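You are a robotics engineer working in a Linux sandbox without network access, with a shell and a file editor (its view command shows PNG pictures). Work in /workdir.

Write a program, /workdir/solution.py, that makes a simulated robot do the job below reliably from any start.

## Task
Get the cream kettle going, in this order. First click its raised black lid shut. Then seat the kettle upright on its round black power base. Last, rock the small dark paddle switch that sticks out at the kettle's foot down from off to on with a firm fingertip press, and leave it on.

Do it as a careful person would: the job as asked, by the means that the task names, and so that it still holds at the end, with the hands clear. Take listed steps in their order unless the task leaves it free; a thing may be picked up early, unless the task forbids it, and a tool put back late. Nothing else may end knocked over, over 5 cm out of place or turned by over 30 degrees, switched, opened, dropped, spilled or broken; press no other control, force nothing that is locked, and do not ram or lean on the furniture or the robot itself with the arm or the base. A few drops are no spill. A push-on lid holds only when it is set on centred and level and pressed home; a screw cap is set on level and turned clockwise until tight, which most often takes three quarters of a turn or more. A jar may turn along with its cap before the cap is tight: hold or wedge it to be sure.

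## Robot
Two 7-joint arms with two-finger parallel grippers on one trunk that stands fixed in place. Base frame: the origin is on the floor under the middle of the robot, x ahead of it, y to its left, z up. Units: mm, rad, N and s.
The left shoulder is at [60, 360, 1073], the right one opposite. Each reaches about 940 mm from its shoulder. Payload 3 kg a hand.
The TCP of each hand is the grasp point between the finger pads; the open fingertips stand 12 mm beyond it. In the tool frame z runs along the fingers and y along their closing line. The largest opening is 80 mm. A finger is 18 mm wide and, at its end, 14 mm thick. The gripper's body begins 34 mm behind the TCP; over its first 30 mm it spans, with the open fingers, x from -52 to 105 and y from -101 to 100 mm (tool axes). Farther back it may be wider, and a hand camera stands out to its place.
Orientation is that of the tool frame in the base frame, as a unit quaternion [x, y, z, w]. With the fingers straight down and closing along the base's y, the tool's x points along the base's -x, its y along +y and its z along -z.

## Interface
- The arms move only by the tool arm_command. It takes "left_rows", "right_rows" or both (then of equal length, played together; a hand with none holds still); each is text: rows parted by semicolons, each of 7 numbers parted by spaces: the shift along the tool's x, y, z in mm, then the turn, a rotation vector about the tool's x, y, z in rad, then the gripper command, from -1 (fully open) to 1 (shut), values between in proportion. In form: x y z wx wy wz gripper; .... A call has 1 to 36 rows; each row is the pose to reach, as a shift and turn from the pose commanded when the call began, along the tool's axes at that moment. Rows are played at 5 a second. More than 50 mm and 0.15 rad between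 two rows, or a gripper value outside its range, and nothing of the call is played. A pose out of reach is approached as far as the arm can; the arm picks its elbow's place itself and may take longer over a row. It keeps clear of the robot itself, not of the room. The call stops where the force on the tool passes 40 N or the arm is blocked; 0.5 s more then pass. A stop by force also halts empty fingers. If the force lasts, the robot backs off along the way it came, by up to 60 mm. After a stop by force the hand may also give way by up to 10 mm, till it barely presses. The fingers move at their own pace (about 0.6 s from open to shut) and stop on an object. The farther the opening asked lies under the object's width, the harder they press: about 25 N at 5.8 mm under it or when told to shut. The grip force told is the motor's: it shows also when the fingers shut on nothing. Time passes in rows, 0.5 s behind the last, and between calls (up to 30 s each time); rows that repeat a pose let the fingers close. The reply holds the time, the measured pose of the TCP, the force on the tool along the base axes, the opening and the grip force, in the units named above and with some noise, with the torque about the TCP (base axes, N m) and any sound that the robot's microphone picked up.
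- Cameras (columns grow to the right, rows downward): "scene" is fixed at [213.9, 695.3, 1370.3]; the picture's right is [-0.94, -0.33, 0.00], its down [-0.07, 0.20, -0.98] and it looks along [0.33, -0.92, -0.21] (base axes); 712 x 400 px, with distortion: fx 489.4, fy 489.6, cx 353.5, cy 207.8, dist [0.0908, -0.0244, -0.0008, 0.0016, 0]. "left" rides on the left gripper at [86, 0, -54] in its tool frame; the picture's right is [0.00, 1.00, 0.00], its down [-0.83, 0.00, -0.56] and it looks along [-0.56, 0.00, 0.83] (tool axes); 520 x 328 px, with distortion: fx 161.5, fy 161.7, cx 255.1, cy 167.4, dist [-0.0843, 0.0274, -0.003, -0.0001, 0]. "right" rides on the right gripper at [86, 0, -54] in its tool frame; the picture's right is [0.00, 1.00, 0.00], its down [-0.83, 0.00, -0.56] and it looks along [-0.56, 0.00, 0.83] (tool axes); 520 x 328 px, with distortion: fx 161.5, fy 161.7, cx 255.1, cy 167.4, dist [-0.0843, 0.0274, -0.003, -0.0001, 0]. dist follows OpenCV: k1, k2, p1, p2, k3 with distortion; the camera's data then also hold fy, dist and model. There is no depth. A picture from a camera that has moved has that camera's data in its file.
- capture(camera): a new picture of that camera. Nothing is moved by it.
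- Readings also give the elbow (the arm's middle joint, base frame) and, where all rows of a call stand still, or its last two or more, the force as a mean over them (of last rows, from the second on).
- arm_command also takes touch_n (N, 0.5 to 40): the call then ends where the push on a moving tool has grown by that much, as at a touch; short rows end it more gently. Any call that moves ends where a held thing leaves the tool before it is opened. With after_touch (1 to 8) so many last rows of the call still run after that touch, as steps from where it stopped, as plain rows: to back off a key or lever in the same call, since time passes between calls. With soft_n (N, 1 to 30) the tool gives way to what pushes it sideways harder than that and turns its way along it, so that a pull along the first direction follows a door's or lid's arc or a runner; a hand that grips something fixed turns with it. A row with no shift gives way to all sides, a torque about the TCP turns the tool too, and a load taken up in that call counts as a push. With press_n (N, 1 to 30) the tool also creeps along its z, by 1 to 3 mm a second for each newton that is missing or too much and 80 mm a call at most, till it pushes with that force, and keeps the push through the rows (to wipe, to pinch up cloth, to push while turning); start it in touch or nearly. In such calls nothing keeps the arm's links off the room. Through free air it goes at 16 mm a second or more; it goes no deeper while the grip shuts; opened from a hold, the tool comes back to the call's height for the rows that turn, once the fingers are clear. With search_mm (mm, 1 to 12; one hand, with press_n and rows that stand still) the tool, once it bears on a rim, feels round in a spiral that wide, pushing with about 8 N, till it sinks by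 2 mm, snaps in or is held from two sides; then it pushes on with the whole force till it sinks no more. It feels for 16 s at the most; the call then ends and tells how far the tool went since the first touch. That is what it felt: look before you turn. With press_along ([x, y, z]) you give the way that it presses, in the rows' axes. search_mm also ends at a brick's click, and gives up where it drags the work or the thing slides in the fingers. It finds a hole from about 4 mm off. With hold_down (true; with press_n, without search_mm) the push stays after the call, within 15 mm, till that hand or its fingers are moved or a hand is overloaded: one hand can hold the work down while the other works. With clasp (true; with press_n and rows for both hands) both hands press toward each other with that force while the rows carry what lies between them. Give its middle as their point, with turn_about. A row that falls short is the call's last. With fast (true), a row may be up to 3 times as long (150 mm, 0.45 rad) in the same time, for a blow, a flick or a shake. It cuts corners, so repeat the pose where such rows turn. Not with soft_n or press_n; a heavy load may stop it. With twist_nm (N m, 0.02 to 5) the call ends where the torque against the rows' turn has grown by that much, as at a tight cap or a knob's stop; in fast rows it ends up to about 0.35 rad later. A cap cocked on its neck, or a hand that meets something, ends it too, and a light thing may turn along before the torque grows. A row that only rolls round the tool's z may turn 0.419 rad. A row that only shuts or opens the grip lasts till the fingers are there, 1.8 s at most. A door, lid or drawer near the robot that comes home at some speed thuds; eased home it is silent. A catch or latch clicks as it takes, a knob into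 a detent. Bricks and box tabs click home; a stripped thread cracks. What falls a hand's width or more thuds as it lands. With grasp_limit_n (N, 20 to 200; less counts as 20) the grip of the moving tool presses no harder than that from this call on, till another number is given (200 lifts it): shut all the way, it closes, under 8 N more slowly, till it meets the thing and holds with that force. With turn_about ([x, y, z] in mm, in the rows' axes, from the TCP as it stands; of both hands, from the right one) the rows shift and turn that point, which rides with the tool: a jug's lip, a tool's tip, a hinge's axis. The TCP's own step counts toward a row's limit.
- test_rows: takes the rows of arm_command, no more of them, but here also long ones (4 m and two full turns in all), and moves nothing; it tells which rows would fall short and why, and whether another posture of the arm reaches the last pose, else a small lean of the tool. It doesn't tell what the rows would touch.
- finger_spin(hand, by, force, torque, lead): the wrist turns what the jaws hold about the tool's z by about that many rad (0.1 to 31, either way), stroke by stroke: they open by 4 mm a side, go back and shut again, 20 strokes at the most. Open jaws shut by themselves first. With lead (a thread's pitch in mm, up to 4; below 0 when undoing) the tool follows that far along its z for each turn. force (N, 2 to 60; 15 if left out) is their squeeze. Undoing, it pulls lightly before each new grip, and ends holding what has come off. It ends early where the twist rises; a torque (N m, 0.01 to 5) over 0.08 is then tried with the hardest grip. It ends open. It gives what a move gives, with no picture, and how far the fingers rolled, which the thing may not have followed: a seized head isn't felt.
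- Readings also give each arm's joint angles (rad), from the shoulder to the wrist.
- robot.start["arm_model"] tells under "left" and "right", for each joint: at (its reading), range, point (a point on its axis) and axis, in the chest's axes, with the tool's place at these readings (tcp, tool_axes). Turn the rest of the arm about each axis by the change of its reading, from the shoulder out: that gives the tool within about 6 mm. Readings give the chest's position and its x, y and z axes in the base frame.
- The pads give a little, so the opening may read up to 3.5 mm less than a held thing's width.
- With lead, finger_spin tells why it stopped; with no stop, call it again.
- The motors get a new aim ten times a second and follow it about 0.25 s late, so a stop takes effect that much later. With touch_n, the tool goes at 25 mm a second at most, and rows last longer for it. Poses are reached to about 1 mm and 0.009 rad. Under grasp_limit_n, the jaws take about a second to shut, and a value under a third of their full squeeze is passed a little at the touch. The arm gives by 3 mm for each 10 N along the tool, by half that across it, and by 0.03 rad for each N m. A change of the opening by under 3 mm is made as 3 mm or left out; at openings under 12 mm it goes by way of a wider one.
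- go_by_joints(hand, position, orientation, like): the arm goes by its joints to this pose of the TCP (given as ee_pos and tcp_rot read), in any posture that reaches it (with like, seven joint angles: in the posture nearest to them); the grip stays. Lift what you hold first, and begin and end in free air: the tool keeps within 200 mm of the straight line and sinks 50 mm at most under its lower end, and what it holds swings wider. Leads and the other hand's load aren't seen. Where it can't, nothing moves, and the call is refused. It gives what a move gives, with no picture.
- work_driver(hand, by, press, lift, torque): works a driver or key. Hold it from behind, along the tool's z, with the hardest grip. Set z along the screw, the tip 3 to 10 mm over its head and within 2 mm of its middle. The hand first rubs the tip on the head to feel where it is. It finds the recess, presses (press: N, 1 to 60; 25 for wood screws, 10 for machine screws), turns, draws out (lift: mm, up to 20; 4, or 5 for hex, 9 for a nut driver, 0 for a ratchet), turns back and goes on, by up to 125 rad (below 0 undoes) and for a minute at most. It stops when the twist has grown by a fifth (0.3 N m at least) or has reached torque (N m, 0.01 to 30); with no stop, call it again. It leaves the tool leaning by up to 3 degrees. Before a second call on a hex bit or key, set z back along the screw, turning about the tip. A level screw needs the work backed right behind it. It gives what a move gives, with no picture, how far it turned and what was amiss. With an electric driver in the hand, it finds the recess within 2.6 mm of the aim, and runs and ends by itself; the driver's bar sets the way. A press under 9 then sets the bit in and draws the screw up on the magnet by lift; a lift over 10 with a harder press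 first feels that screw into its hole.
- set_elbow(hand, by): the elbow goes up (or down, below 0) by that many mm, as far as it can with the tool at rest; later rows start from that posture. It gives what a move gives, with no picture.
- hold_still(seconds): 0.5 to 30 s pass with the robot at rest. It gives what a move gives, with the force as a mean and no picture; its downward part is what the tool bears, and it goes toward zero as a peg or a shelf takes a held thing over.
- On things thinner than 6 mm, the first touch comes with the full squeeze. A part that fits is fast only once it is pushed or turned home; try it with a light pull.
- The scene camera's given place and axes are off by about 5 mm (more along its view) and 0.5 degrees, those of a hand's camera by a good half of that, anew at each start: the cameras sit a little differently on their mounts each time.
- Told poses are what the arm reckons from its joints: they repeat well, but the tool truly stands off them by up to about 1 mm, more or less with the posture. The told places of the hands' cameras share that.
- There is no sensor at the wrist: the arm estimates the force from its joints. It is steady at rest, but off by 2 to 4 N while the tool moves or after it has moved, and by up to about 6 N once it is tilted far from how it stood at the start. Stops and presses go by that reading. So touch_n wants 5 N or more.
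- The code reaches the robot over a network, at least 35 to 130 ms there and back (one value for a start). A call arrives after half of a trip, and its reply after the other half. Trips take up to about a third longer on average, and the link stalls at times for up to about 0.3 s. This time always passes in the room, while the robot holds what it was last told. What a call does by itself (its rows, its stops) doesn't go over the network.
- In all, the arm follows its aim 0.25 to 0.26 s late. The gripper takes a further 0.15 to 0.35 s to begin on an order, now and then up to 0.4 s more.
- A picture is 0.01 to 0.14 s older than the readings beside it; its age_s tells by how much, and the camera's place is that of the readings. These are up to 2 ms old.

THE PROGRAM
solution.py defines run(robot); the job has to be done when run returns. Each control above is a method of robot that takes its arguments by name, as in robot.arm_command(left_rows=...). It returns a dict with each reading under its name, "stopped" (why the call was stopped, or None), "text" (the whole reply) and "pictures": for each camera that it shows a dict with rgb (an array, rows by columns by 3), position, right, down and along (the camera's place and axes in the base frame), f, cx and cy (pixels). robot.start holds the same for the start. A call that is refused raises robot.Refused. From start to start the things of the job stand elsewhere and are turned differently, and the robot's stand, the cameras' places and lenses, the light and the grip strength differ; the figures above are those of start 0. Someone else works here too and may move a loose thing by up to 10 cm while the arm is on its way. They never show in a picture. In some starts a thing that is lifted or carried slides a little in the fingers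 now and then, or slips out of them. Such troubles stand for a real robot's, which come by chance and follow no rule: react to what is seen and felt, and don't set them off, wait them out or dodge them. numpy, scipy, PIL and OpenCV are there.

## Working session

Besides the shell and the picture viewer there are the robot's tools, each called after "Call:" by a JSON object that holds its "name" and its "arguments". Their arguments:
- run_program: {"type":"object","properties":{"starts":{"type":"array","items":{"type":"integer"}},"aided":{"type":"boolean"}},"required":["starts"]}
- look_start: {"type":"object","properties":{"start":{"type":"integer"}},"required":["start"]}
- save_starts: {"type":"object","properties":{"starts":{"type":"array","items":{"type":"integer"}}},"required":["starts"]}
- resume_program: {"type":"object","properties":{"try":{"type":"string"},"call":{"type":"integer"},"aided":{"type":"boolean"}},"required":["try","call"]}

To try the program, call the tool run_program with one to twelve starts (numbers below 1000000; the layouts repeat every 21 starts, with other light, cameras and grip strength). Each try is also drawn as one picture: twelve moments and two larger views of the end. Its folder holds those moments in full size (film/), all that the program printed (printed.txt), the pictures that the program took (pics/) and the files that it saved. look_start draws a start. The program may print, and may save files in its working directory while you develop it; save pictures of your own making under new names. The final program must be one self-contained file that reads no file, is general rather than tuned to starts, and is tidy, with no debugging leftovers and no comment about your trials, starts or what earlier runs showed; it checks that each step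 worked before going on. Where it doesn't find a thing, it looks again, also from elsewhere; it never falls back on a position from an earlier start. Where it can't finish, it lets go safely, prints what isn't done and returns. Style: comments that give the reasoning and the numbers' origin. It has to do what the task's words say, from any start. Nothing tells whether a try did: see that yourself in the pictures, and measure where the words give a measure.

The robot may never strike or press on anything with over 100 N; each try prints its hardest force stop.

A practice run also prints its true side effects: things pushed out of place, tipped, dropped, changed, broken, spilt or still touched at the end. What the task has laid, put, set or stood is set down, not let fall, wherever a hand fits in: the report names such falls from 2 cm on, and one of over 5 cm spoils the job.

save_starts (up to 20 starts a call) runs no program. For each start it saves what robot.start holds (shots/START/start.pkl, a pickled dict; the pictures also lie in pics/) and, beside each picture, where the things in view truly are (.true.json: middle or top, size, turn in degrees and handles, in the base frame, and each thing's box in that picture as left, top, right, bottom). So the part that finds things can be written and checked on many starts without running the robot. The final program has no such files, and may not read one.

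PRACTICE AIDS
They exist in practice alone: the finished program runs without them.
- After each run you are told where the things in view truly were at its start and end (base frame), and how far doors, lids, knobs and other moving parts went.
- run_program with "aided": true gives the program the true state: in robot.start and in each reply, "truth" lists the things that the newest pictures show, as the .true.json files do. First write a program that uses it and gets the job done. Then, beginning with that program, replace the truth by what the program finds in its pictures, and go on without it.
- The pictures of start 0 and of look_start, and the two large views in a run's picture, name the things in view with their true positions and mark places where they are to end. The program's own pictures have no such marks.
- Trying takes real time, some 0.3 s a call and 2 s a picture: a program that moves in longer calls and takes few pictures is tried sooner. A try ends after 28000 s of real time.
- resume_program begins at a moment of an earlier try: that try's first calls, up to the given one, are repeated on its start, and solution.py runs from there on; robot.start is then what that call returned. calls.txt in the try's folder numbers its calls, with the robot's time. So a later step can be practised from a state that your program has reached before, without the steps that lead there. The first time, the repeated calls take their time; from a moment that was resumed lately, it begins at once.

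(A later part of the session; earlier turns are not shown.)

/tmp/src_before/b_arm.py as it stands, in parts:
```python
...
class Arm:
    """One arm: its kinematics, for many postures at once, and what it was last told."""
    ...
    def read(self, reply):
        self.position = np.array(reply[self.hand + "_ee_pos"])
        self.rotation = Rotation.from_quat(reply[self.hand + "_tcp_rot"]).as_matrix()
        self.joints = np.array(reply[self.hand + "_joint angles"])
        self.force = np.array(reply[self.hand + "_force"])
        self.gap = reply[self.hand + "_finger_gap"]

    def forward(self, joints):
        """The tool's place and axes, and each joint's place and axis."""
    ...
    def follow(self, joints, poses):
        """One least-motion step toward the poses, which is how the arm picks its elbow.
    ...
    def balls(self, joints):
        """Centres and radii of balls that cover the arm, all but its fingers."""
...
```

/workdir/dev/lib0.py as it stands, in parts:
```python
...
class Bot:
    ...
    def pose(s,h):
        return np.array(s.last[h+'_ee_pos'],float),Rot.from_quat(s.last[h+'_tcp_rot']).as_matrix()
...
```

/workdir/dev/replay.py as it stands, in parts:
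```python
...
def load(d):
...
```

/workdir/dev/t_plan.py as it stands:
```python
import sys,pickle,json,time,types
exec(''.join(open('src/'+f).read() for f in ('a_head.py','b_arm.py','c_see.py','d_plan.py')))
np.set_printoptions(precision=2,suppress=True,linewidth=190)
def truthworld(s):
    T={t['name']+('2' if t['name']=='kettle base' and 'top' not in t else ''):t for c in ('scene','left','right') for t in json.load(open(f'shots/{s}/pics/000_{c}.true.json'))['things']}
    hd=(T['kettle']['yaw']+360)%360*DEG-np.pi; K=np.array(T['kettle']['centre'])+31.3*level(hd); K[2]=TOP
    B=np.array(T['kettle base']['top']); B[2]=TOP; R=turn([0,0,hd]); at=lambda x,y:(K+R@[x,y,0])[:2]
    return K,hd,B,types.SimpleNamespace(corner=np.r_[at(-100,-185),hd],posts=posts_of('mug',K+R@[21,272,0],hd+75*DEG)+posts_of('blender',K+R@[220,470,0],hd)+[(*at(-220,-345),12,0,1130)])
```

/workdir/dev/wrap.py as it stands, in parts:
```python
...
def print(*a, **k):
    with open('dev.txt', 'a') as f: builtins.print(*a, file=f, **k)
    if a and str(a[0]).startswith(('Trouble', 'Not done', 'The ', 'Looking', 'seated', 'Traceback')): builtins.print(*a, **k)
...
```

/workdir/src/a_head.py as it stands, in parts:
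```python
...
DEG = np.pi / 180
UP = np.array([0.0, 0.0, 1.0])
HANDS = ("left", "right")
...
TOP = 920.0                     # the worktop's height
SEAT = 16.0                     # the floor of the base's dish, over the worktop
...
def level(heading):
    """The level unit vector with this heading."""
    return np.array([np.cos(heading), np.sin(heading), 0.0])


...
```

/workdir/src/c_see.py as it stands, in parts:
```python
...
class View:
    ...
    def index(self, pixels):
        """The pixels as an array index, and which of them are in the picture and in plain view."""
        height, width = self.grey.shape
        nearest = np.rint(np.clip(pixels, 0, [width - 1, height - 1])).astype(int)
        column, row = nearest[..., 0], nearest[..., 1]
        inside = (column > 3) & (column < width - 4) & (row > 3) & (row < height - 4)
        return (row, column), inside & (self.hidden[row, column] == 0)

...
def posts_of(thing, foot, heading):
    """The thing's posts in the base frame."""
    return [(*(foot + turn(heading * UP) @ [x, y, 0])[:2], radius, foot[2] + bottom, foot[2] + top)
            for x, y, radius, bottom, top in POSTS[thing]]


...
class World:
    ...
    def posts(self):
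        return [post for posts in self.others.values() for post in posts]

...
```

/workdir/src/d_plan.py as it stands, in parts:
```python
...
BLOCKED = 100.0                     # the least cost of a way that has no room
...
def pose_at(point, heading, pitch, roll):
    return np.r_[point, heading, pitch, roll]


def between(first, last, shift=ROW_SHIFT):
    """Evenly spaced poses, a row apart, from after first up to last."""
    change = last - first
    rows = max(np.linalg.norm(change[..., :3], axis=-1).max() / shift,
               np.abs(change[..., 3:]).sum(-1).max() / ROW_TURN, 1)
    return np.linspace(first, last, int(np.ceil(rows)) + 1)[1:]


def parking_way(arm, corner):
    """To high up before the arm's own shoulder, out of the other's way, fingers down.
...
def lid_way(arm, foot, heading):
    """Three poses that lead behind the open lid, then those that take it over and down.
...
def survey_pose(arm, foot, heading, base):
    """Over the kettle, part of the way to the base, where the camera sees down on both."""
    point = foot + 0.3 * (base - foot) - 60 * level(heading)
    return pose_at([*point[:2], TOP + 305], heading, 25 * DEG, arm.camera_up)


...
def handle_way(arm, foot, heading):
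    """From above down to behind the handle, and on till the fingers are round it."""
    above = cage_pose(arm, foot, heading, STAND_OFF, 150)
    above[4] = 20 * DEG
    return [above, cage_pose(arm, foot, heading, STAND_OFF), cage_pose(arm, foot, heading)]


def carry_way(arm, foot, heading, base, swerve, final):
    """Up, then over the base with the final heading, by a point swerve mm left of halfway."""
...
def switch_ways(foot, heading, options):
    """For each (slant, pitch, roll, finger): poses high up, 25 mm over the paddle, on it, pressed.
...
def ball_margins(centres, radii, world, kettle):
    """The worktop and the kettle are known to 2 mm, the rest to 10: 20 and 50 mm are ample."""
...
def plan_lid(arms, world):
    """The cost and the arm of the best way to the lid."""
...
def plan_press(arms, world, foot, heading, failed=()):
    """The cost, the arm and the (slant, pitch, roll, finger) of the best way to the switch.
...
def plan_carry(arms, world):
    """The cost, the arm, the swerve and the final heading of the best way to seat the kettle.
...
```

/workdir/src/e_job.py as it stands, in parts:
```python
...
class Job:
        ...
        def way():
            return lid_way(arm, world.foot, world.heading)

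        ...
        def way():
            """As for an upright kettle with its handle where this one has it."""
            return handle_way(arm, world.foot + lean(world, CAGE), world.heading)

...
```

```bash
cd /workdir; grep -n "move\|plan\|Trouble" runs/025_start407/dev.txt | cut -c1-330; echo; grep -n "move\|plan\|Trouble" runs/025_start408/dev.txt | cut -c1-330 | head -20
```

```text
6:  move right 9.0 [ 250.  -330.8 1399.9] [ 0. 90.  0.] miss 0.8 F [-0.1  0.5 -0.7] gap 80.0 None []
7:  move left 16.0 [ 442.4  -70.3 1220.2] [ -0.  40. 180.] miss 0.6 F [-0.8  0.7  0.6] gap 0.0 None []
10:  move left 17.7 [ 440.4  -69.9 1219.9] [  0.  40. 180.] miss 0.8 F [0.2 0.4 0.2] gap 0.0 None []
11:  move left 18.7 [ 503.5  -70.6 1210.8] [  0.  40. 180.] miss 0.7 F [-0.2  1.6 -0.1] gap 0.0 None []
14:  move left 26.2 [ 638.4  -70.3 1176.1] [  0.1  40.  180. ] miss 0.6 F [-1.3  2.1  0. ] gap 0.0 None ['heard: click']
15:  move left 28.4 [ 638.5  -70.3 1161. ] [  0.1  40.  180. ] miss 11.9 F [1.2 1.5 1.2] gap 0.0 stopped in row 8 (left hand): the force on the tool changed by as much as was asked; the commanded pose now lies on the row's line, as far along as the tool got []
16:  move left 29.4 [ 638.9  -70.8 1229.1] [  0.1  40.  180. ] miss 1.1 F [ 0.2  1.  -0.4] gap 0.0 None []
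17:  move left 30.6 [ 664.2  -83.8 1224.9] [  0.1  25.  180. ] miss 0.7 F [-0.2  1.6  0.1] gap 80.0 None []
24:carry plan 0.3258968684227695 left 0.0 0.04998876029932685
25:  move left 58.7 [ 436.6  -71.6 1209.9] [  0.  20. 180.] miss 1.3 F [-0.1 -0.2  0.2] gap 80.0 None []
28:  move left 61.1 [ 435.8  -71.4 1060.8] [  0.1   0.  180. ] miss 1.1 F [ 1.   2.1 -0.1] gap 80.0 None []
31:  move left 66.4 [ 526.1  -70.8 1059.5] [  0.1   0.  180. ] miss 0.7 F [-0.6  1.6 -0.3] gap 80.0 None []
34:  move left 68.9 [ 526.1  -70.6 1060.3] [  0.1   0.  180. ] miss 0.6 F [-0.5  1.3 -0.1] gap 32.0 None []
35:  move left 69.9 [ 526.1  -70.6 1060.3] [  0.1   0.  180. ] miss 0.7 F [-0.5  1.3 -0.1] gap 24.0 None []
36:  move left 71.1 [ 526.1  -70.6 1060.3] [  0.1   0.  180. ] miss 0.4 F [-0.4  1.2  0. ] gap 16.0 None []
37:  move left 72.3 [ 526.1  -70.6 1060.3] [  0.1   0.  180. ] miss 0.7 F [-0.4  1.3  0. ] gap 8.0 None []
38:  move left 73.5 [ 526.2  -70.5 1060.3] [  0.1   0.  180. ] miss 0.7 F [-0.4  1.7 -0.1] gap 0.0 None []
39:  move left 77.1 [ 526.   -71.2 1105.2] [  0.1   0.  180. ] miss 0.9 F [  0.4   3.  -14.9] gap 0.0 None []
42:  move left 81.1 [ 682.5  -92.9 1104.4] [  0.1   0.  180. ] miss 0.6 F [ -0.4   1.9 -14.6] gap 0.0 None []
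45:  move left 85.4 [ 839.1 -113.8 1103.3] [  0.   0. 180.] miss 2.5 F [  1.    2.5 -13.7] gap 0.0 None []
48:  move left 87.6 [ 845.3 -118.6 1103.4] [  0.   0. 180.] miss 2.0 F [ -0.7   2.7 -14.7] gap 0.0 None []
51:  move left 90.0 [ 844.5 -118.2 1103.3] [  0.   0. 180.] miss 1.9 F [  0.3   2.6 -14.6] gap 0.0 None []
54:  move left 93.5 [ 840.6 -116.1 1083.8] [  0.   0. 180.] miss 6.2 F [1.6 0.5 3.6] gap 0.0 None []
55:  move left 96.7 [ 839.8 -116.2 1083.5] [  0.   0. 180.] miss 5.9 F [ 0.4  1.9 -0.2] gap 80.0 None []
56:  move left 98.3 [ 749.9 -114.3 1074.9] [  0.   0. 180.] miss 1.4 F [0.1 1.6 0. ] gap 80.0 None []
60:  move left 100.8 [ 750.6 -114.  1225.2] [  0.  20. 180.] miss 1.7 F [ 1.   1.9 -0.6] gap 80.0 None []
65:press plan 0.30835169472664503 right [  60.   35. -180.] 1.0
66:  move left 111.1 [ 360.  -149.6 1369.5] [  0.  90. 180.] miss 493.0 F [-1.2  1.9  0. ] gap 80.0 stopped in row 13 (right hand): the force on the tool passed its limit at 40 N (the readings are from after the stop); the commanded pose is now the measured one ['stops so far: 1, the hardest at 40 N']
67:Trouble: the left hand was stopped on its way.
76:press plan 0.1822783274553964 left [  0.   27.5 -45. ] 1.0
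77:  move left 130.4 [ 780.6    5.5 1259. ] [-53.6  26.8 -22.5] miss 4.5 F [ 0.   1.9 -0.8] gap 80.0 None ['stops so far: 1, the hardest at 40 N']
78:  move left 131.8 [ 825.    18.7 1251.3] [-59.6  27.5 -45. ] miss 1.6 F [ 0.4  0.5 -0.3] gap 80.0 None ['stops so far: 1, the hardest at 40 N']
83:press plan 0.136511701934805 left [  0.   27.5 -45. ] 1.0
84:  move left 147.9 [ 860.8  -39.8 1031.2] [-59.5  27.5 -45. ] miss 1.2 F [0.5 2.1 0.7] gap 80.0 None ['stops so far: 1, the hardest at 40 N']
87:  move left 153.6 [860.9 -40.4 993.6] [-59.5  27.5 -45. ] miss 4.4 F [0.8 0.5 5.2] gap 79.2 None ['heard: click', 'stops so far: 1, the hardest at 40 N']
89:  move left 154.7 [ 855.9  -30.6 1063.2] [-59.5  27.5 -45. ] miss 0.9 F [ 1.9  0.3 -1.3] gap 80.0 None ['stops so far: 1, the hardest at 40 N']
92:  move left 157.4 [ 824.9   19.  1249.7] [-59.5  27.5 -45. ] miss 1.0 F [ 1.5  0.4 -1.5] gap 80.0 None ['stops so far: 1, the hardest at 40 N']

6:  move right 9.0 [ 249.2 -330.2 1399.2] [ 0. 90.  0.] miss 1.1 F [0.1 1.5 1.2] gap 80.2 None []
7:  move left 15.9 [ 442.1  -71.3 1219.5] [  0.1  40.  180. ] miss 0.6 F [-4.6 -0.3 -0.7] gap 0.0 None []
10:  move left 17.6 [ 440.3  -70.5 1219.9] [  0.2  40.  180. ] miss 0.4 F [-3.9  0.6 -0.1] gap 0.0 None []
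11:  move left 18.6 [ 503.1  -70.2 1209.8] [  0.2  40.  180. ] miss 0.5 F [-3.   0.6  1.3] gap 0.0 None []
14:  move left 26.0 [ 638.8  -69.7 1176.1] [  0.2  40.  180. ] miss 0.3 F [-5.9  0.6  0.3] gap 0.0 None ['heard: click']
15:  move left 28.4 [ 637.8  -69.9 1159.9] [  0.2  40.  180. ] miss 10.7 F [-4.2  1.4  1.2] gap 0.0 stopped in row 9 (left hand): the force on the tool changed by as much as was asked; the commanded pose now lies on the row's line, as far along as the tool got []
16:  move left 29.3 [ 638.8  -70.1 1229.8] [  0.2  40.  180. ] miss 1.0 F [-2.9  0.7 -0.1] gap 0.0 None []
17:  move left 30.7 [ 663.8  -99.3 1224.9] [  0.2  25.  180. ] miss 1.3 F [-6.2 -0.4 -1.5] gap 79.8 None []
24:carry plan 0.4697803881380644 right 0.0 -7.350010383904045
25:  move left 52.5 [ 310.7 -134.8 1387.6] [  0.  90. 180.] miss 468.9 F [-6.8  2.5 -3.1] gap 79.8 stopped in row 12 (right hand): the force on the tool passed its limit at 40 N (the readings are from after the stop) (hand on the other arm); the commanded pose is now the measured one ['stops so far: 1, the hardest at 40 N']
26:Trouble: the left hand was stopped on its way.
31:carry plan 0.4428963736668292 right 0.0 -7.342757252119627
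32:  move left 78.0 [ 250.6  330.7 1398.5] [  0.  90. 180.] miss 1.8 F [-1.4  0.6  0.3] gap 79.8 None ['stops so far: 1, the hardest at 40 N']
33:  move right 85.3 [ 662.3  -99.3 1227.5] [   0.2   25.  -180. ] miss 2.6 F [-0.1  3.8  1. ] gap 80.2 None ['stops so far: 1, the hardest at 40 N']
38:  move right 90.8 [ 436.   -70.  1209.8] [   0.1   20.  -180. ] miss 0.7 F [ 0.1  1.9 -1.4] gap 80.2 None ['stops so far: 1, the hardest at 40 N']
41:  move right 93.1 [ 435.9  -69.4 1060.5] [   0.1    0.  -180. ] miss 1.4 F [-1.3  2.6 -1.1] gap 80.2 None ['stops so far: 1, the hardest at 40 N']
44:  move right 98.2 [ 526.3  -69.8 1059.8] [   0.1    0.  -180. ] miss 0.8 F [-0.9  5.5 -1.9] gap 80.2 None ['stops so far: 1, the hardest at 40 N']
47:  move right 100.7 [ 526.   -69.6 1060. ] [   0.1    0.  -180. ] miss 0.8 F [-1.   5.5 -1.8] gap 32.7 None ['stops so far: 1, the hardest at 40 N']
48:  move right 101.8 [ 526.   -69.6 1060. ] [   0.1    0.  -180. ] miss 0.8 F [-1.2  5.5 -1.8] gap 24.3 None ['stops so far: 1, the hardest at 40 N']
49:  move right 102.9 [ 526.   -69.6 1060. ] [   0.1    0.  -180. ] miss 0.8 F [-1.   5.3 -1.8] gap 16.3 None ['stops so far: 1, the hardest at 40 N']
```

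View /workdir/runs/025_start408/film.png

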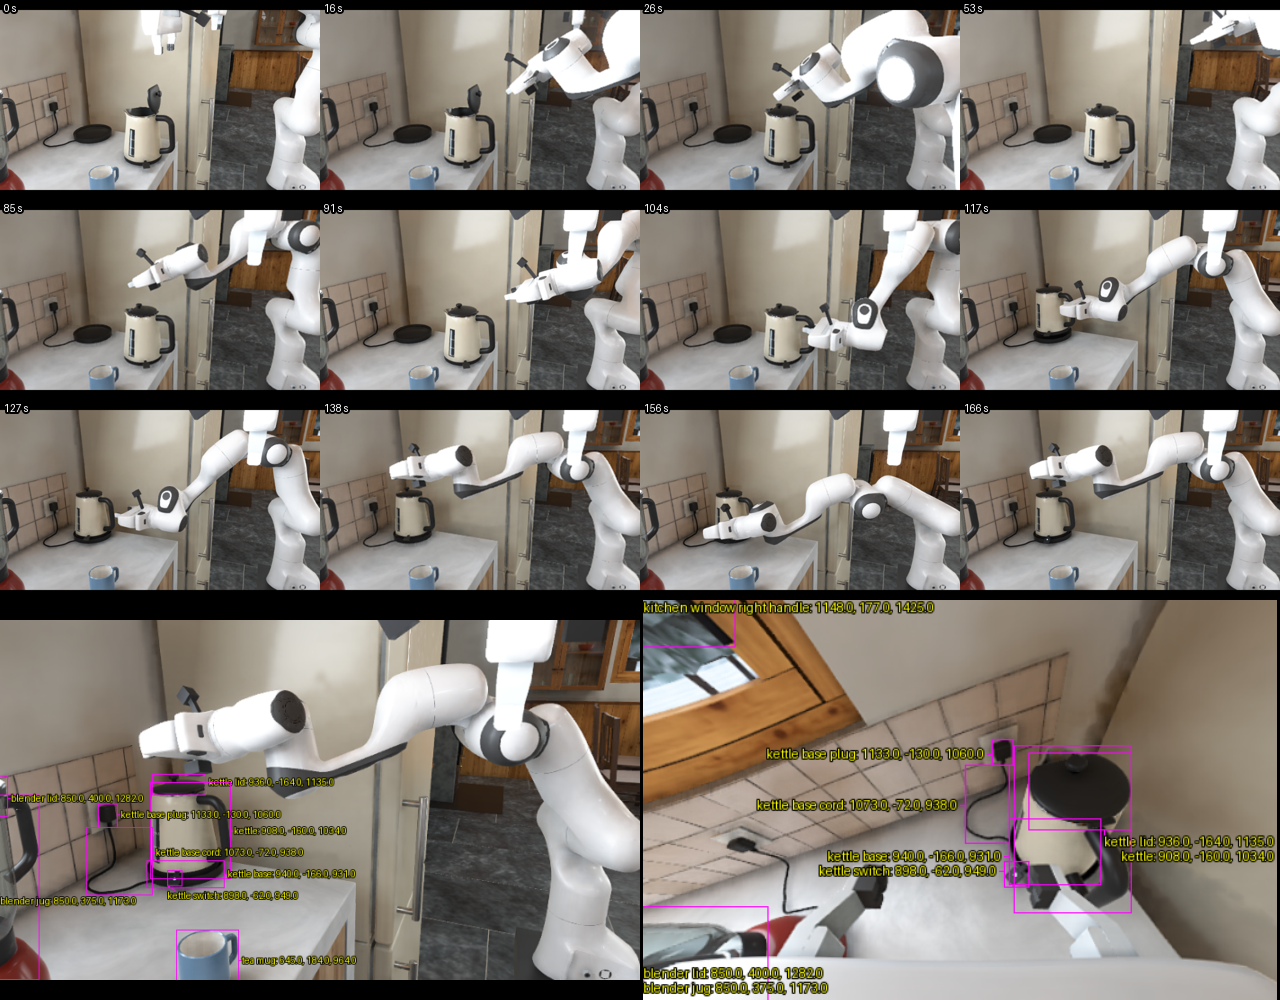

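```bash
cd /workdir; grep -n "corner\|posts" src/c_see.py; sed -n '/^class World/,$p' src/c_see.py
```

```text
36:        """OpenCV's lens model; the radius is capped just beyond the picture's corners."""
62:    def without(self, posts):
63:        """A copy of the view in which these upright posts are masked too."""
66:        for x, y, radius, bottom, top in posts:
173:# The worktop's right front corner, x to the wall: white along its front edge, 30 mm thick,
180:# Upright posts (x, y, radius, bottom, top) that cover a thing, its body first.
192:def posts_of(thing, foot, heading):
193:    """The thing's posts in the base frame."""
251:    corners: np.ndarray
272:    def on_wall(name, corners, shade, bearing):
274:        return Part(name, corners @ spin.T, shade, (spin @ [76, 0, 22], spin @ [1, 0, 0.08]))
292:    return parts + [Part("lid", swung(corners, HINGE, -lid), DARK, above)
293:                    for corners in (disc, stem, knob)]
299:def silhouette(view, corners):
301:    corners = corners[view.local(corners)[:, 2] > 15]
302:    if len(corners) < 3:
304:    local = view.local(corners)
307:    loop = corners[np.r_[hull, hull[0]]]
326:            points = silhouette(view, part.corners @ rotation.T + place)
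375:        self.corner, self.others = None, {}
379:    def posts(self):
380:        return [post for posts in self.others.values() for post in posts]
383:    def kettle_posts(self):
385:        return [post for name in names for post in posts_of(name, self.foot, self.heading)]
501:        views = [view.without(self.kettle_posts) for view in views]
533:        views = [view.without(self.posts) for view in views]
548:        views = [view.without(self.kettle_posts) for view in views]
553:        if self.corner is None:
554:            self.note_corner(views)
573:        body = posts_of(thing, foot, 0)[:1] if thing == "mug" else []
578:        posts = [post for heading in headings for post in posts_of(thing, foot, heading)]
579:        self.others[thing] = list(dict.fromkeys(posts))
582:    def note_corner(self, views):
583:        """Seeks the worktop's corner before and to the right of the kettle, which stands on it."""
588:        self.corner, _ = search(views, CORNER_LOOKS, np.c_[x, y, heading])
589:        x, y, heading = self.corner
590:        self.others["fridge handle"] = posts_of("fridge handle", np.r_[x, y, TOP], heading)
591:        print('      corner', self.corner)  #DEV
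597:        views = [view.without(self.posts) for view in views]
class World:
    """What is known of the room: the filter's state and spread, and the things to keep off."""

    def __init__(self):
        self.state = np.zeros(BASE.stop)
        self.spread = np.diag(np.r_[HAND_CAMERA_ERROR, HAND_CAMERA_ERROR, SCENE_CAMERA_ERROR,
                                    ON_WORKTOP, ON_WORKTOP[:2]] ** 2.0)
        self.lid, self.paddle = LID_OPEN, 0.0
        self.lost = {"kettle", "base"}
        self.corner, self.others = None, {}
        self.sightings = {"mug": [], "blender": []}

    @property
    def posts(self):
        return [post for posts in self.others.values() for post in posts]

    @property
    def kettle_posts(self):
        names = ["kettle", "open lid"] if self.lid else ["kettle"]
        return [post for name in names for post in posts_of(name, self.foot, self.heading)]

    @property
    def foot(self):
        return self.state[KETTLE][:3].copy()

    @property
    def heading(self):
        return self.state[KETTLE][5]

    @property
    def tilt(self):
        return np.hypot(*self.state[KETTLE][3:5])

    @property
    def rotation(self):
        return kettle_rotation(self.state)

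    @property
    def base(self):
        return np.r_[self.state[BASE], TOP]

    @property
    def seat(self):
        return self.base + SEAT * UP

    def place(self, thing, value, error):
        """Forgets where the thing was, and takes it to be here, give or take the error."""
        self.state[thing] = value
        self.spread[thing], self.spread[:, thing] = 0, 0
        self.spread[thing, thing] = np.diag(np.square(error))

    def compare(self, views, state, reach):
        """Sets the outlines for this state against the pictures' edges.

        Gives each outline point's part, the edge's offset from it in pixels, the edge's
        clearness, and how the point's pixel moves toward the edge with the state.
        """
        foot, rows = state[KETTLE][:3], []
        things = [(BASE_PARTS, np.eye(3), np.r_[state[BASE], TOP]),
                  (kettle_parts(self.lid, self.paddle), kettle_rotation(state), foot)]
        for view in views:
            view.mount = state[CAMERA[view.camera]]
            names, points, pixels, normals = outline(view, things)
            offset, clear = view.edges(pixels, normals, reach)
            local = view.local(points)
            pull = np.stack([((view.pixels(local + 0.01 * axis) - pixels) * normals).sum(1) / 0.01
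                             for axis in np.eye(3)], 1)
            slopes = np.zeros((len(points), len(state)))
            slopes[:, CAMERA[view.camera]] = np.c_[pull, np.cross(local, pull), np.ones(len(pull))]
            pull, on_base = pull @ view.axes, (names == "base")[:, None]
            slopes[:, KETTLE] = np.c_[pull, np.cross(points - foot, pull)] * ~on_base
            slopes[:, BASE] = pull[:, :2] * on_base
            rows.append((names, offset - view.mount[6], clear, slopes))
        return [np.concatenate(column) for column in zip(*rows)]

    def fit(self, views, start=None):
        """Fits the state to the views, allowing that either thing was nudged."""
        nudges = np.zeros((2, len(self.state)))
        nudges[0, KETTLE], nudges[1, BASE] = ON_WORKTOP, ON_WORKTOP[:2]
        prior = self.spread + np.diag(np.r_[POSTURE_ERROR, POSTURE_ERROR, np.zeros(15)] ** 2)

        def solve(allowed):
            """One Kalman step with these nudges allowed: the state, its spread and the cost."""
            trust = np.linalg.inv(prior + np.diag(allowed.sum(0) ** 2))
            spread = np.linalg.inv(trust + slopes.T @ (slopes * weight[:, None]))
            step = spread @ (slopes.T @ (weight * offset) + trust @ (self.state - state))
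            change, left = state + step - self.state, offset - slopes @ step
            return state + step, spread, change @ trust @ change + weight @ left ** 2

        state = self.state if start is None else start
        for reach in (11, 9, 7, 5, 4, 3, 2, 2):
            names, offset, clear, slopes = self.compare(views, state, reach)
            # Edges are good to 0.2 pixels, but neighbours err alike: each counts as good to
            # half the reach.
            weight = clear * (2 / reach) ** 2 / (1 + (4 * offset / reach) ** 2)
            loose, _, loose_cost = solve(nudges)
            if reach > 2:
                state = loose
        # From over 5 mm off, one pass may not get all the way before its reach has shrunk.
        if start is None and np.abs(loose - self.state)[KETTLE.start:].max() > 5:
            return self.fit(views, loose)
        # A thing has moved if holding it in place costs twice what the outlines' flaws may, 15.
        moved = np.array([solve(held)[2] - loose_cost > 30 for held in (nudges[1:], nudges[:1])])
        on_edge = (np.abs(offset - slopes @ (loose - state)) < 1) & (clear > 0.3)
        # Under 25 points in view say nothing, for or against.
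        chosen = {"kettle": names != "base", "base": names == "base"}
        # Under the seated kettle the base's rim lies in deep shadow; the kettle answers for it.
        if np.linalg.norm(loose[KETTLE][:3] - np.r_[loose[BASE], TOP + SEAT]) < CORD + PLAY:
            chosen["base"] = chosen["kettle"]
        shares = {thing: on_edge[own].mean() for thing, own in chosen.items() if own.sum() >= 25}
        self.dbg = ((names != "base").sum(), (names == "base").sum(), moved.sum(), *[solve(held)[2] - loose_cost for held in (nudges[1:], nudges[:1])])  #DEV
        return Fit(*solve(nudges[moved])[:2], shares)

    def kettle_guesses(self, views):
        """Places where the kettle may be, and the ways it may stand there, each with its error."""
        round_part, telltale = LOOKS["kettle"]
        for place in candidates(views, round_part):
            nearby = place + lattice((-14, 0, 14), (-14, 0, 14), HEADINGS)
            (*middle, heading), _ = search(views, round_part + telltale, nearby)
            yield [*middle, TOP, 0, 0, heading], ON_WORKTOP
            away = middle - self.base[:2]
            if np.linalg.norm(away) > 200:
                continue
            # It may also stand on the base, or lean off it with one side on the rim.  Its foot is
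            # 78 mm in radius, so it then leans by 8 to 16 degrees; its middle is 100 mm up.
            yield [*middle, TOP + SEAT, 0, 0, heading], ANYHOW
            for angle in (9 * DEG, 14 * DEG):
                x, y = angle * away / (np.linalg.norm(away) + 1)
                foot = [middle[0] - 100 * x, middle[1] - 100 * y, TOP + 78 * angle]
                yield [*foot, -y, x, heading], ANYHOW

    def base_guesses(self, views):
        """Places where the base may be; a kettle at the height of its dish may be hiding it."""
        if -2 < self.foot[2] - TOP - SEAT < CORD + 2 and self.tilt < 6 * DEG:
            yield self.foot[:2], ON_WORKTOP[:2]
        views = [view.without(self.kettle_posts) for view in views]
        for place in candidates(views, LOOKS["base"][0]):
            yield place[:2], ON_WORKTOP[:2]

    def supposing(self, thing, guess):
        """A copy of the world with the thing placed by this guess, if there is one."""
        world = copy.copy(self)
        world.state, world.spread = self.state.copy(), self.spread.copy()
        if guess:
            world.place(thing, *guess)
        return world

    def seek(self, views, doubted):
        """The first good fit that a new search for the doubted things leads to, else the best."""
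        fits = []
        for kettle in self.kettle_guesses(views) if "kettle" in doubted else [None]:
            world = self.supposing(KETTLE, kettle)
            for base in world.base_guesses(views) if "base" in doubted else [None]:
                fits.append(world.supposing(BASE, base).fit(views))
                if fits[-1].worth(doubted) > 0.75:
                    return fits[-1]
                if kettle and fits[-1].worth(["kettle"]) < 0.5:
                    break
            if kettle and max(fit.worth(["kettle"]) for fit in fits) > 0.75:
                break
        return max(fits, key=lambda fit: sum(fit.worth([thing]) for thing in doubted))

    def update(self, views):
        """Takes in new views; what isn't where it was is sought anew.

        Of an outline in its true place 70 to 95 % lie on edges, elsewhere under 40 %.
        """
        views = [view.without(self.posts) for view in views]
        fit = self.fit(views)
        doubted = self.lost | {thing for thing, share in fit.shares.items() if share < 0.6}
        if doubted:
            found = self.seek(views, doubted)
            if self.lost or found.worth(doubted) > fit.worth(doubted) + 0.1:
                fit = found
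            self.lost = {thing for thing in doubted if fit.worth([thing]) < 0.5}
        print('      see', [v.camera for v in views], {k: round(float(v), 2) for k, v in fit.shares.items()}, [int(v) for v in self.dbg], sorted(doubted))  #DEV
        if self.lost:
            raise Trouble("the %s can't be seen" % " and the ".join(sorted(self.lost)))
        self.state, self.spread = fit.state, fit.spread

    def note_others(self, views):
        """Finds what the arms must keep off: the mug, the blender and the fridge."""
        views = [view.without(self.kettle_posts) for view in views]
        for view in views:
            view.mount = self.state[CAMERA[view.camera]]
        for thing in self.sightings:
            self.note_thing(views, thing)
        if self.corner is None:
            self.note_corner(views)

    def note_thing(self, views, thing):
        (round_part, telltale), sightings = LOOKS[thing], self.sightings[thing]
        place, score = search(views, round_part, NEAR_ARMS)
        # In plain view a thing scores 0.3 to 0.7 for each view, a bare or hidden place under 0.05.
        if score < 0.2:
            return
        # Earlier views still count, unless the thing is gone from its old place.
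        if sightings:
            old = np.r_[self.others[thing][0][:2], 0]
            if likeness(views, round_part, old[None])[0] > score / 3:
                place = old
            else:
                sightings.clear()
        sightings += views
        place, _ = search(sightings, round_part, place + lattice((-9, 0, 9), (-9, 0, 9), [0]))
        foot = np.r_[place[:2], TOP]
        # The mug's blue body must not be taken for its blue handle.
        body = posts_of(thing, foot, 0)[:1] if thing == "mug" else []
        views = [view.without(body) for view in sightings]
        scores = likeness(views, telltale, place + lattice([0], [0], HEADINGS))
        # A handle in plain view leaves a heading or two; a hidden one is shunned all round.
        headings = HEADINGS[scores >= 0.7 * scores.max()]
        posts = [post for heading in headings for post in posts_of(thing, foot, heading)]
        self.others[thing] = list(dict.fromkeys(posts))
        print('      other', thing, place[:2], round(score, 2), len(self.others[thing]), round(HEADINGS[scores.argmax()] / DEG), len(headings))  #DEV

    def note_corner(self, views):
        """Seeks the worktop's corner before and to the right of the kettle, which stands on it."""
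        ahead, left, heading = lattice(range(-400, -50, 25), range(-600, -70, 25),
                                       np.arange(-60, 61, 7.5) * DEG).T
        x = self.foot[0] + ahead * np.cos(heading) - left * np.sin(heading)
        y = self.foot[1] + ahead * np.sin(heading) + left * np.cos(heading)
        self.corner, _ = search(views, CORNER_LOOKS, np.c_[x, y, heading])
        x, y, heading = self.corner
        self.others["fridge handle"] = posts_of("fridge handle", np.r_[x, y, TOP], heading)
        print('      corner', self.corner)  #DEV

    def lid_agreement(self, views, angle):
        """The share of the lid's outline that lies on edges if it stands at this angle."""
        supposed = copy.copy(self)
        supposed.lid = angle
        views = [view.without(self.posts) for view in views]
        names, offset, clear, _ = supposed.compare(views, self.state, 2)
        on_edge = ((np.abs(offset) < 1) & (clear > 0.3))[names == "lid"]
        print('      agree lid', round(angle / DEG), on_edge.sum(), len(on_edge))  #DEV
        return on_edge.sum() / (len(on_edge) + 3)

    def lamp_is_lit(self, views):
        """Whether a view shows the lamp in the paddle, which shines while the switch is on.

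        Lit, it is 100 to 200 grey levels brighter than the black plate round it.
        """
        points = np.r_[ring(1, 23, LAMP, 4), ring(2.5, 23, LAMP, 8), ring(8.5, 23, LAMP, 16)]
        spin = self.rotation @ turn(PADDLE_BEARING * UP)
        points, shine = self.foot + swung(points, PADDLE_PIVOT, PADDLE_ON) @ spin.T, []
        for view in views:
            view.mount = self.state[CAMERA[view.camera]]
            at, seen = view.index(view.pixels(view.local(points)))
            lamp, plate = np.split(view.grey[at], [12])
            shine.append((lamp.max() - np.percentile(plate, 85)) * seen[:12].all())
        print('      lamp', np.round(shine))  #DEV
        return max(shine) > 60
```

```bash
cd /workdir; cat build.py; cat dev/t_park.py; cat dev/t_ring.py; cat dev/cache.py
```

```text
import sys
s=''.join(open('src/'+f).read() for f in ('a_head.py','b_arm.py','c_see.py','d_plan.py','e_job.py'))
if sys.argv[1:]==['final']: s=''.join(l for l in s.splitlines(True) if '#DEV' not in l)
else: s+=open('dev/wrap.py').read()
open('solution.py','w').write(s); compile(s,'solution.py','exec'); print(len(s.splitlines()),'lines')
import sys,os
A=sys.argv[1:]; exec(open('dev/t_plan.py').read().replace("open('src/'+f).read()","''.join(l for l in open('src/'+f) if '#DEV' not in l)"))
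def gap(arm,way,K,hd):
    j=arm.joints[None]; p=arm.pose; out=[]
    for goal in [p]+list(way):
        for q in between(p,goal,10):
            for _ in range(3): j,miss=arm.follow(j,q[None])
            c,r=arm.balls(j); l=(c[0]-K)@turn(hd*UP)
            g=(corner_gap(-l[:,0]-171,l[:,1]+302)-r).min(); out.append((g,miss[0],np.minimum(j-arm.low,arm.high-j).min()))
        p=goal
    o=np.array(out); return o[0,0],o[:,0].min(),o[:,1].max(),o[:,2].min()
rows=[]
for s in sorted(map(int,os.listdir('shots'))):
    st=pickle.load(open(f'shots/{s}/start.pkl','rb')); L,R=[Arm(st,h) for h in HANDS]; K,hd,B,tw=truthworld(s)
    old=gap(R,parking_way(R,None)[1:],K,hd); new=[gap(R,parking_way(R,tw.corner+[0,0,e*DEG]),K,hd) for e in(-3,3)]; none=gap(R,parking_way(R,None),K,hd)
    lo=gap(L,[pose_at(p,0,85*DEG,0) for p in [(420, 160, 1400), (360, 360, 1420), (300, 20, 1440)]],K,hd); lp=gap(L,parking_way(L,tw.corner),K,hd)
    rows.append((s,old[0],old[1],min(n[1] for n in new),none[1],lo[1],max(n[2] for n in new+[lp,lo]),min(n[3] for n in new+[lp,lo])))
rows=np.array(rows); print('start, gap at start, old, new, new without corner, lookouts, miss, limit'); print(rows[np.argsort(rows[:,2])[:12]]); print(rows.min(0),rows.max(0))
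import sys
A=sys.argv[1:]; exec(open('dev/t_plan.py').read())
for s in map(int,A):
    st=pickle.load(open(f'shots/{s}/start.pkl','rb')); arms=[Arm(st,h) for h in HANDS]; K,hd,B,w=truthworld(s)
    for a in arms:
        way=parking_way(a,w.corner) if a.hand=='right' else lid_way(a,K,hd)+[survey_pose(a,K,hd,B)]
        r=Rehearsal(a,w,1).play(way); a.joints=r.joints[0]; a.pose=way[-1]
    w.foot,w.heading,w.base,w.seat=K,hd,B,B+SEAT*UP; o='%2d'%s; base=list(w.posts); mug=np.r_[w.posts[0][:2],TOP]; bl=np.r_[w.posts[2][:2],TOP]
    for extra in ([],[p for h in HEADINGS for p in posts_of('mug',mug,h)]):
        w.posts=list(dict.fromkeys(base+extra+[p for d in(-5,5) for p in posts_of('mug',mug,hd+(75+d)*DEG)+posts_of('blender',bl,hd+d*DEG)])); t0=time.time()
        try: c,a,sw,f=plan_carry(arms,w); pc,pa,hold=plan_press(arms,w,w.seat,f); o+=' | n %d cost %.2f %s %4.0f %3.0f press %.2f %s %s %.0fs'%(len(w.posts),c,a.hand[0],sw,(f-hd)/DEG,pc,pa.hand[0],np.r_[hold[:3]/DEG,hold[3]],time.time()-t0)
        except Trouble as e: o+=' | '+str(e)
    print(o,flush=True)
"""Replays runs and pickles (views, state) of every look into RUNDIR/looks.pkl"""
import sys; sys.path.insert(0,'/workdir/dev'); from replay import *
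import copy
def looks(d):
    G=module(d+'/solution.py'); G['print']=lambda *a,**k:None; out=[]; J=G['Job']; old=J.look
    def look(self,*c):
        v=old(self,*c); out.append(dict(pics={x.camera:x.picture for x in v},arms=[{k:getattr(a,k) for k in('position','rotation','joints','gap')} for a in self.arms],state=self.world.state.copy(),spread=self.world.spread.copy(),lid=self.world.lid,paddle=self.world.paddle,others=copy.deepcopy(self.world.others),by=sys._getframe(1).f_code.co_name)); return v
    J.look=look; log=load(d)
    try: G['run'](Fake(log))
    except Done: pass
    pickle.dump((log[0][2],out),open(d+'/looks.pkl','wb')); print(d,len(out))
def views(G,start,L):
    arms=[G['Arm'](start,h) for h in G['HANDS']]
    for a,s in zip(arms,L['arms']): a.__dict__.update(s)
    return [G['View'](c,p,arms,L['state']) for c,p in L['pics'].items()]
if __name__=='__main__':
    for d in sys.argv[1:]: looks(d)
```

```bash
cd /workdir; cat dev/t_plan.py; cat dev/replay.py; cat dev/wrap.py; ls runs | wc -l; ls runs/*/log.pkl | wc -l; ls runs/*/log.pkl | cut -d/ -f2 | tr '\n' ' '
```

```text
import sys,pickle,json,time,types
exec(''.join(open('src/'+f).read() for f in ('a_head.py','b_arm.py','c_see.py','d_plan.py')))
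np.set_printoptions(precision=2,suppress=True,linewidth=190)
def truthworld(s):
    T={t['name']+('2' if t['name']=='kettle base' and 'top' not in t else ''):t for c in ('scene','left','right') for t in json.load(open(f'shots/{s}/pics/000_{c}.true.json'))['things']}
    hd=(T['kettle']['yaw']+360)%360*DEG-np.pi; K=np.array(T['kettle']['centre'])+31.3*level(hd); K[2]=TOP
    B=np.array(T['kettle base']['top']); B[2]=TOP; R=turn([0,0,hd]); at=lambda x,y:(K+R@[x,y,0])[:2]
    return K,hd,B,types.SimpleNamespace(corner=np.r_[at(-100,-185),hd],posts=posts_of('mug',K+R@[21,272,0],hd+75*DEG)+posts_of('blender',K+R@[220,470,0],hd)+[(*at(-220,-345),12,0,1130)])
"""python3 dev/replay.py RUNDIR : replays the logged replies to the present solution.py (pictures and readings in order)."""
import sys,os,pickle,glob,numpy as np
from PIL import Image
def load(d):
    log=pickle.load(open(d+'/log.pkl','rb')); files=sorted(glob.glob(d+'/pics/*.png')); i=0
    for n,k,rep in log:
        P=rep.get('pictures') or {}
        if n=='start':
            for c,p in P.items(): p['rgb']=np.array(Image.open(d+'/pics/000_%s.png'%c).convert('RGB')); p['file']='000_'+c
            files=[f for f in files if '/000_' not in f]
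        elif n=='capture':
            for c,p in P.items():
                assert files[i].endswith(c+'.png'),(files[i],c); p['rgb']=np.array(Image.open(files[i]).convert('RGB')); p['file']=os.path.basename(files[i])[:-4]; i+=1
    return log
class Done(BaseException): pass
class Fake:
    class Refused(Exception): pass
    def __init__(s,log): s.log=log; s.start=log[0][2]; s.i=1
    def __getattr__(s,n):
        def f(**k):
            if n=='capture':
                while s.i<len(s.log) and s.log[s.i][0]!='capture':
                    print('   (skipping logged move %d)'%s.i); s.i+=1
            if s.i>=len(s.log): raise Done
            if s.log[s.i][0]!=n:
                print('   (extra move)'); return [r for m,_,r in s.log[:s.i] if m=='arm_command'][-1]
            s.i+=1; return s.log[s.i-1][2]
        return f
def module(path='/workdir/solution.py'):
    G={'REPLAY':1,'__name__':'sol'}; exec(compile(open(path).read(),path,'exec'),G); G['print']=print; return G
if __name__=='__main__':
    G=module()
    try: G['run'](Fake(load(sys.argv[1])))
    except Done: print('log ended')


# ---- development wrapper
import pickle, builtins, traceback, time as _time
np.set_printoptions(precision=1, suppress=True, linewidth=200)
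_run = run
def print(*a, **k):
    with open('dev.txt', 'a') as f: builtins.print(*a, file=f, **k)
    if a and str(a[0]).startswith(('Trouble', 'Not done', 'The ', 'Looking', 'seated', 'Traceback')): builtins.print(*a, **k)
class _Rec:
    def __init__(s, r): s.r = r; s.start = r.start; s.Refused = r.Refused; s.log = [('start', {}, r.start)]; s.T = {}
    def call(s, n, k):
        rep = getattr(s.r, n)(**k); s.log.append((n, k, rep))
        for t in rep.get('truth', []): s.T[t['name'] + ('2' if t['name'] == 'kettle base' and 'top' not in t else '')] = t
        return rep
    def __getattr__(s, n): return lambda **k: s.call(n, k)
    def note(s, job):
        w = job.world
        m = '      est foot %s hd %.1f tilt %s base %s' % (w.foot, w.heading / DEG, w.state[KETTLE][3:5] / DEG, w.base[:2])
        if 'kettle' in s.T and 'kettle base' in s.T:
            k = s.T['kettle']; R, p = w.rotation, w.foot
            m += ' | ERR K %s yaw %.1f (tilt %s) B %s sw %s lid %s' % (p + R @ [-31.3, 0, 98] - k['centre'], (w.heading / DEG - k['yaw'] + 360) % 360 - 180, k['tilt'], w.base[:2] - s.T['kettle base']['top'][:2], s.T.get('kettle switch', {}).get('now'), s.T.get('kettle lid', {}).get('now'))
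        print(m)
def run(robot):
    r = _Rec(robot); t0 = _time.process_time()
    try: _run(r)
    except Exception: print(traceback.format_exc())
    print('cpu', _time.process_time() - t0)
    if not globals().get('REPLAY'): pickle.dump([(n, k, {a: ({c: {x: y for x, y in q.items() if x != 'rgb'} for c, q in b.items()} if a == 'pictures' else b) for a, b in rep.items()}) for n, k, rep in r.log], open('log.pkl', 'wb'))
94
55
003_start11 004_start11 005_start11 006_start11 007_start16 007_start4 008_start1 009_start14 009_start15 009_start20 009_start22 009_start28 009_start35 009_start36 009_start43 009_start64 009_start7 012_start10 012_start13 012_start5 012_start6 012_start8 012_start9 013_start0 013_start17 013_start19 013_start2 014_start25 014_start28 014_start32 014_start35 014_start36 015_start0 015_start16 015_start20 015_start4 016_start0 016_start1 016_start11 016_start2 016_start5 016_start7 017_start0 017_start1 017_start11 017_start2 017_start5 017_start7 023_start201 023_start205 023_start208 023_start209 023_start308 025_start407 025_start408 
```

```bash
cd /workdir; export OMP_NUM_THREADS=1; cat > dev/t_self.py <<'EOF'
"""Plays the whole job on the arm models and reports the tightest gaps: arm to arm, fridge, posts."""
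import sys,os
A=sys.argv[1:]; exec(open('dev/t_plan.py').read().replace("open('src/'+f).read()","''.join(l for l in open('src/'+f) if '#DEV' not in l)"))
def allballs(a,j):
    c,r=a.balls(j); tcp,tool,_,_=a.forward(j)
    f=np.array([(0,y,z,14) for y in(-47,0,47) for z in(0,-25)],float)
    return np.r_[c[0],tcp[0]+f[:,:3]@tool[0].T],np.r_[r,f[:,3]]
class Sim:
    def __init__(s,st,w): s.arms=[Arm(st,h) for h in HANDS]; s.w=w; s.rep=[]
    def other(s,a): return s.arms[1-s.arms.index(a)]
    def go(s,name,a,way):
        o=s.other(a); oc,orad=allballs(o,o.joints[None]); j=a.joints[None]; out=[]
        for goal in way:
            for q in between(a.pose,goal,20):
                for _ in range(3): j,miss=a.follow(j,q[None])
                c,r=allballs(a,j); g=(np.linalg.norm(c[:,None]-oc,axis=2)-r[:,None]-orad).min()
                m=ball_margins(c[None],r,s.w,())[0]
                out.append((g,m[2]*50,m[3]*50,-miss[0],np.minimum(j-a.low,a.high-j).min()))
            a.pose=goal
        a.joints=j[0]; s.rep.append((name+':'+a.hand[0],*np.min(out,0)))
    def take(s,a):
        o=s.other(a); way=PARK(o,s.w)
        if np.linalg.norm(o.pose-way[-1])>5: s.go('park',o,way)
PARK=lambda o,w:parking_way(o,w.corner)
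def job(s,hands):
    st=pickle.load(open(f'shots/{s}/start.pkl','rb')); K,hd,B,w=truthworld(s); w.foot,w.heading,w.base,w.seat=K,hd,B,B+SEAT*UP; w.kettle_posts=posts_of('kettle',K,hd)
    S=Sim(st,w); pick=lambda k:[a for a in S.arms if hands[k] in('-',a.hand[0])]
    c,a=plan_lid(pick(0),w)
    if c>=BLOCKED: return None
    S.take(a); way=lid_way(a,K,hd); S.go('lid',a,way+[np.r_[way[-1][:2],TOP+310,way[-1][3:]],survey_pose(a,K,hd,B)])
    try: c,b,sw,f=plan_carry(pick(1),w)
    except Trouble: return None
    if b is not a: S.take(b); S.go('survey',b,[survey_pose(b,K,hd,B)])
    S.go('carry',b,handle_way(b,K,hd)+carry_way(b,K,hd,B,sw,f)+handle_way(b,w.seat,f)[::-1])
    w.foot,w.heading=w.seat,f; w.kettle_posts=posts_of('kettle',w.foot,f)
    c,d,hold=plan_press(pick(2),w,w.seat,f)
    if c>=BLOCKED: return S.rep
    S.take(d); way=list(switch_ways(w.seat,f,hold[None])[0]); S.go('press',d,way+way[1::-1])
    S.take(S.other(d)); S.rep[-1]=('again'+S.rep[-1][0][-2:],*S.rep[-1][1:])
    return S.rep
if __name__=='__main__':
    res=[]
    for s in map(int,A[1:]):
        for hands in A[0].split(','):
            rep=job(s,hands)
            print('%3d %s '%(s,hands)+('blocked' if rep is None else ' '.join('%s(%.0f %.0f %.0f%s%s)'%(n,g,p,f,' miss%.0f'%-m if m<-3 else '',' lim%.2f'%l if l<.1 else '') for n,g,p,f,m,l in rep)),flush=True)
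EOF
(python3 dev/t_self.py --- 0 1 2 3 4 5 6 7 8 9 10 > /tmp/a.txt 2>&1 &  python3 dev/t_self.py --- 11 12 13 14 15 16 17 18 19 20 > /tmp/b.txt 2>&1; wait); cat /tmp/a.txt /tmp/b.txt
```

```text
  0 --- park:r(195 218 15) lid:l(101 219 176) carry:l(151 152 83) press:l(163 76 91) again:l(161 179 323)
  1 --- park:r(147 263 53) lid:l(159 219 201) carry:l(204 101 201) press:l(275 52 218) again:l(319 96 431)
  2 --- park:r(203 248 26) lid:l(159 219 201) carry:l(207 63 201) press:l(325 38 220) again:l(329 70 442)
  3 --- park:r(224 313 101) lid:l(129 219 201) carry:l(170 37 201) press:l(342 10 361) again:l(357 95 524)
  4 --- park:r(201 231 50) lid:l(54 219 201) carry:l(135 66 192) press:l(225 32 254) again:l(262 55 473)
  5 --- park:r(243 268 53) lid:l(111 219 189) carry:l(164 123 128) press:l(250 54 134) again:l(102 211 266)
  6 --- park:r(227 368 235) lid:l(292 219 201) carry:l(290 91 198) press:l(494 58 207) again:l(360 70 429)
  7 --- park:r(234 247 55) lid:l(111 219 201) carry:l(168 63 201) press:l(280 43 253) again:l(309 67 471)
  8 --- park:r(183 258 72) lid:l(111 219 188) carry:l(164 81 156) press:l(288 37 162) again:l(141 198 300)
  9 --- park:r(159 254 23) lid:l(111 219 172) park:l(4 264 158) survey:r(350 190 54) carry:r(284 124 69) press:r(364 68 68) again:r(75 168 105)
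 10 --- park:r(190 279 102) lid:l(63 219 182) carry:l(128 119 139) press:l(200 46 144) again:l(64 226 273)
 11 --- park:r(122 264 51) lid:l(159 219 198) carry:l(204 87 190) press:l(290 59 195) again:l(257 100 374)
 12 --- park:r(109 267 160) lid:l(111 219 201) carry:l(169 35 201) press:l(340 16 272) again:l(248 103 413)
 13 --- park:r(59 279 116) lid:l(171 219 201) carry:l(208 129 101) press:l(275 44 117) again:l(191 246 306)
 14 --- park:r(282 215 30) lid:l(129 219 201) carry:l(170 74 201) press:l(303 44 251) again:l(295 90 456)
 15 --- park:r(116 264 31) lid:l(111 219 201) carry:l(166 93 199) press:l(248 54 207) again:l(277 92 439)
 16 --- park:r(213 231 50) lid:l(54 219 201) carry:l(132 54 201) press:l(244 40 310) again:l(230 92 441)
 17 --- park:r(52 268 88) lid:l(111 219 196) carry:l(164 127 150) press:l(220 57 158) again:l(229 132 391)
 18 --- park:r(178 268 81) lid:l(111 219 201) carry:l(169 47 201) press:l(317 20 317) again:l(296 95 462)
 19 --- park:r(144 279 80) lid:l(63 219 191) carry:l(129 109 166) press:l(199 50 171) again:l(137 135 354)
 20 --- park:r(131 279 141) lid:l(63 219 201) carry:l(134 53 201) press:l(271 35 313) again:l(251 73 467)
```

```bash
cd /workdir; export OMP_NUM_THREADS=1; cat > dev/t_self2.py <<'EOF'
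import sys
src=open('dev/t_self.py').read().split("if __name__")[0]; exec(src)
def mk(px,py,pz):
    def way(arm,w):
        parked=pose_at([px,py,pz] if arm.side<0 else [250,330,1400],0,90*DEG,arm.pose[5])
        if arm.side>0: return [parked]
        x,y,heading=w.corner
        depth=max((arm.pose[:3]-[x,y,0])@level(heading)+250,0); back=arm.pose[:3]-depth*level(heading-5*DEG)
        return [np.r_[back[:2],parked[2],arm.pose[3:]],parked]
    return way
for P in [(250,-330,1400),(200,-380,1400),(200,-430,1400),(150,-430,1400),(150,-480,1400),(100,-520,1400),(200,-400,1500)]:
    PARK=mk(*P); rows=[]
    for s in range(21):
        st=pickle.load(open(f'shots/{s}/start.pkl','rb')); K,hd,B,w=truthworld(s); S=Sim(st,w); a=S.arms[0]; S.take(a); R=S.arms[1]
        c,r=allballs(R,R.joints[None]); fr=ball_margins(c[None],r,w,())[0,3]*50
        way=lid_way(a,K,hd); S.go('lid',a,way[:3]); S.go('h',a,[survey_pose(a,K,hd,B)]+handle_way(a,K,hd))
        rows.append((S.rep[0][3],fr,S.rep[0][4],S.rep[0][5],S.rep[1][1],S.rep[2][1],R.joints[3]))
    rows=np.array(rows); print(P,'fridge way, fridge parked, miss, lim, lid gap, handle gap, q4',rows.min(0),rows[:,-1].max(),flush=True)
print([round(truthworld(s)[1]/DEG) for s in range(21)]); print(np.array([truthworld(s)[0][:2] for s in range(21)]).T)
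print(S.arms[1].low,S.arms[1].high)
EOF
python3 dev/t_self2.py
```

```text
(250, -330, 1400) fridge way, fridge parked, miss, lim, lid gap, handle gap, q4 [ 15.29 112.14  -0.01   0.83  54.37 100.09   1.89] 1.9013783947751506
(200, -380, 1400) fridge way, fridge parked, miss, lim, lid gap, handle gap, q4 [ 15.29 154.3   -0.01   0.69 110.61 135.56   1.91] 1.9316516299185504
(200, -430, 1400) fridge way, fridge parked, miss, lim, lid gap, handle gap, q4 [ 15.29 154.3   -0.01   0.65 159.15 135.56   1.89] 1.917675851780386
(150, -430, 1400) fridge way, fridge parked, miss, lim, lid gap, handle gap, q4 [ 15.29 204.3   -0.01   0.56 173.69 135.56   1.89] 1.9277931917445135
(150, -480, 1400) fridge way, fridge parked, miss, lim, lid gap, handle gap, q4 [ 15.29 204.3   -0.01   0.53 220.28 135.56   1.85] 1.9003340551446632
(100, -520, 1400) fridge way, fridge parked, miss, lim, lid gap, handle gap, q4 [ 15.29 254.3   -0.01   0.45 268.51 135.56   1.79] 1.8605430438697732
(200, -400, 1500) fridge way, fridge parked, miss, lim, lid gap, handle gap, q4 [  13.25  154.3  -295.65    0.    145.92  135.56    0.1 ] 1.438180930526047
[0, 0, 0, 0, 0, 0, 45, 0, 0, 0, 0, 0, 0, 0, 0, 0, 0, 0, 0, 0, 0]
[[ 580.3   630.3   630.3   680.3   580.3   630.3   530.13  630.3   630.3   630.3   630.3   630.3   630.3   680.3   680.3   630.3   580.3   630.3   630.3   630.3   630.3 ]
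 [ -70.    -20.    -20.    -70.   -120.    -70.    360.13  -70.    -70.    -70.   -120.    -20.    -70.    -20.    -70.    -70.   -120.    -70.    -70.   -120.   -120.  ]]
[-2.86 -1.73 -2.86  0.1  -2.86 -0.58 -3.65] [2.86 1.73 2.86 3.04 2.86 3.12 2.08]
```

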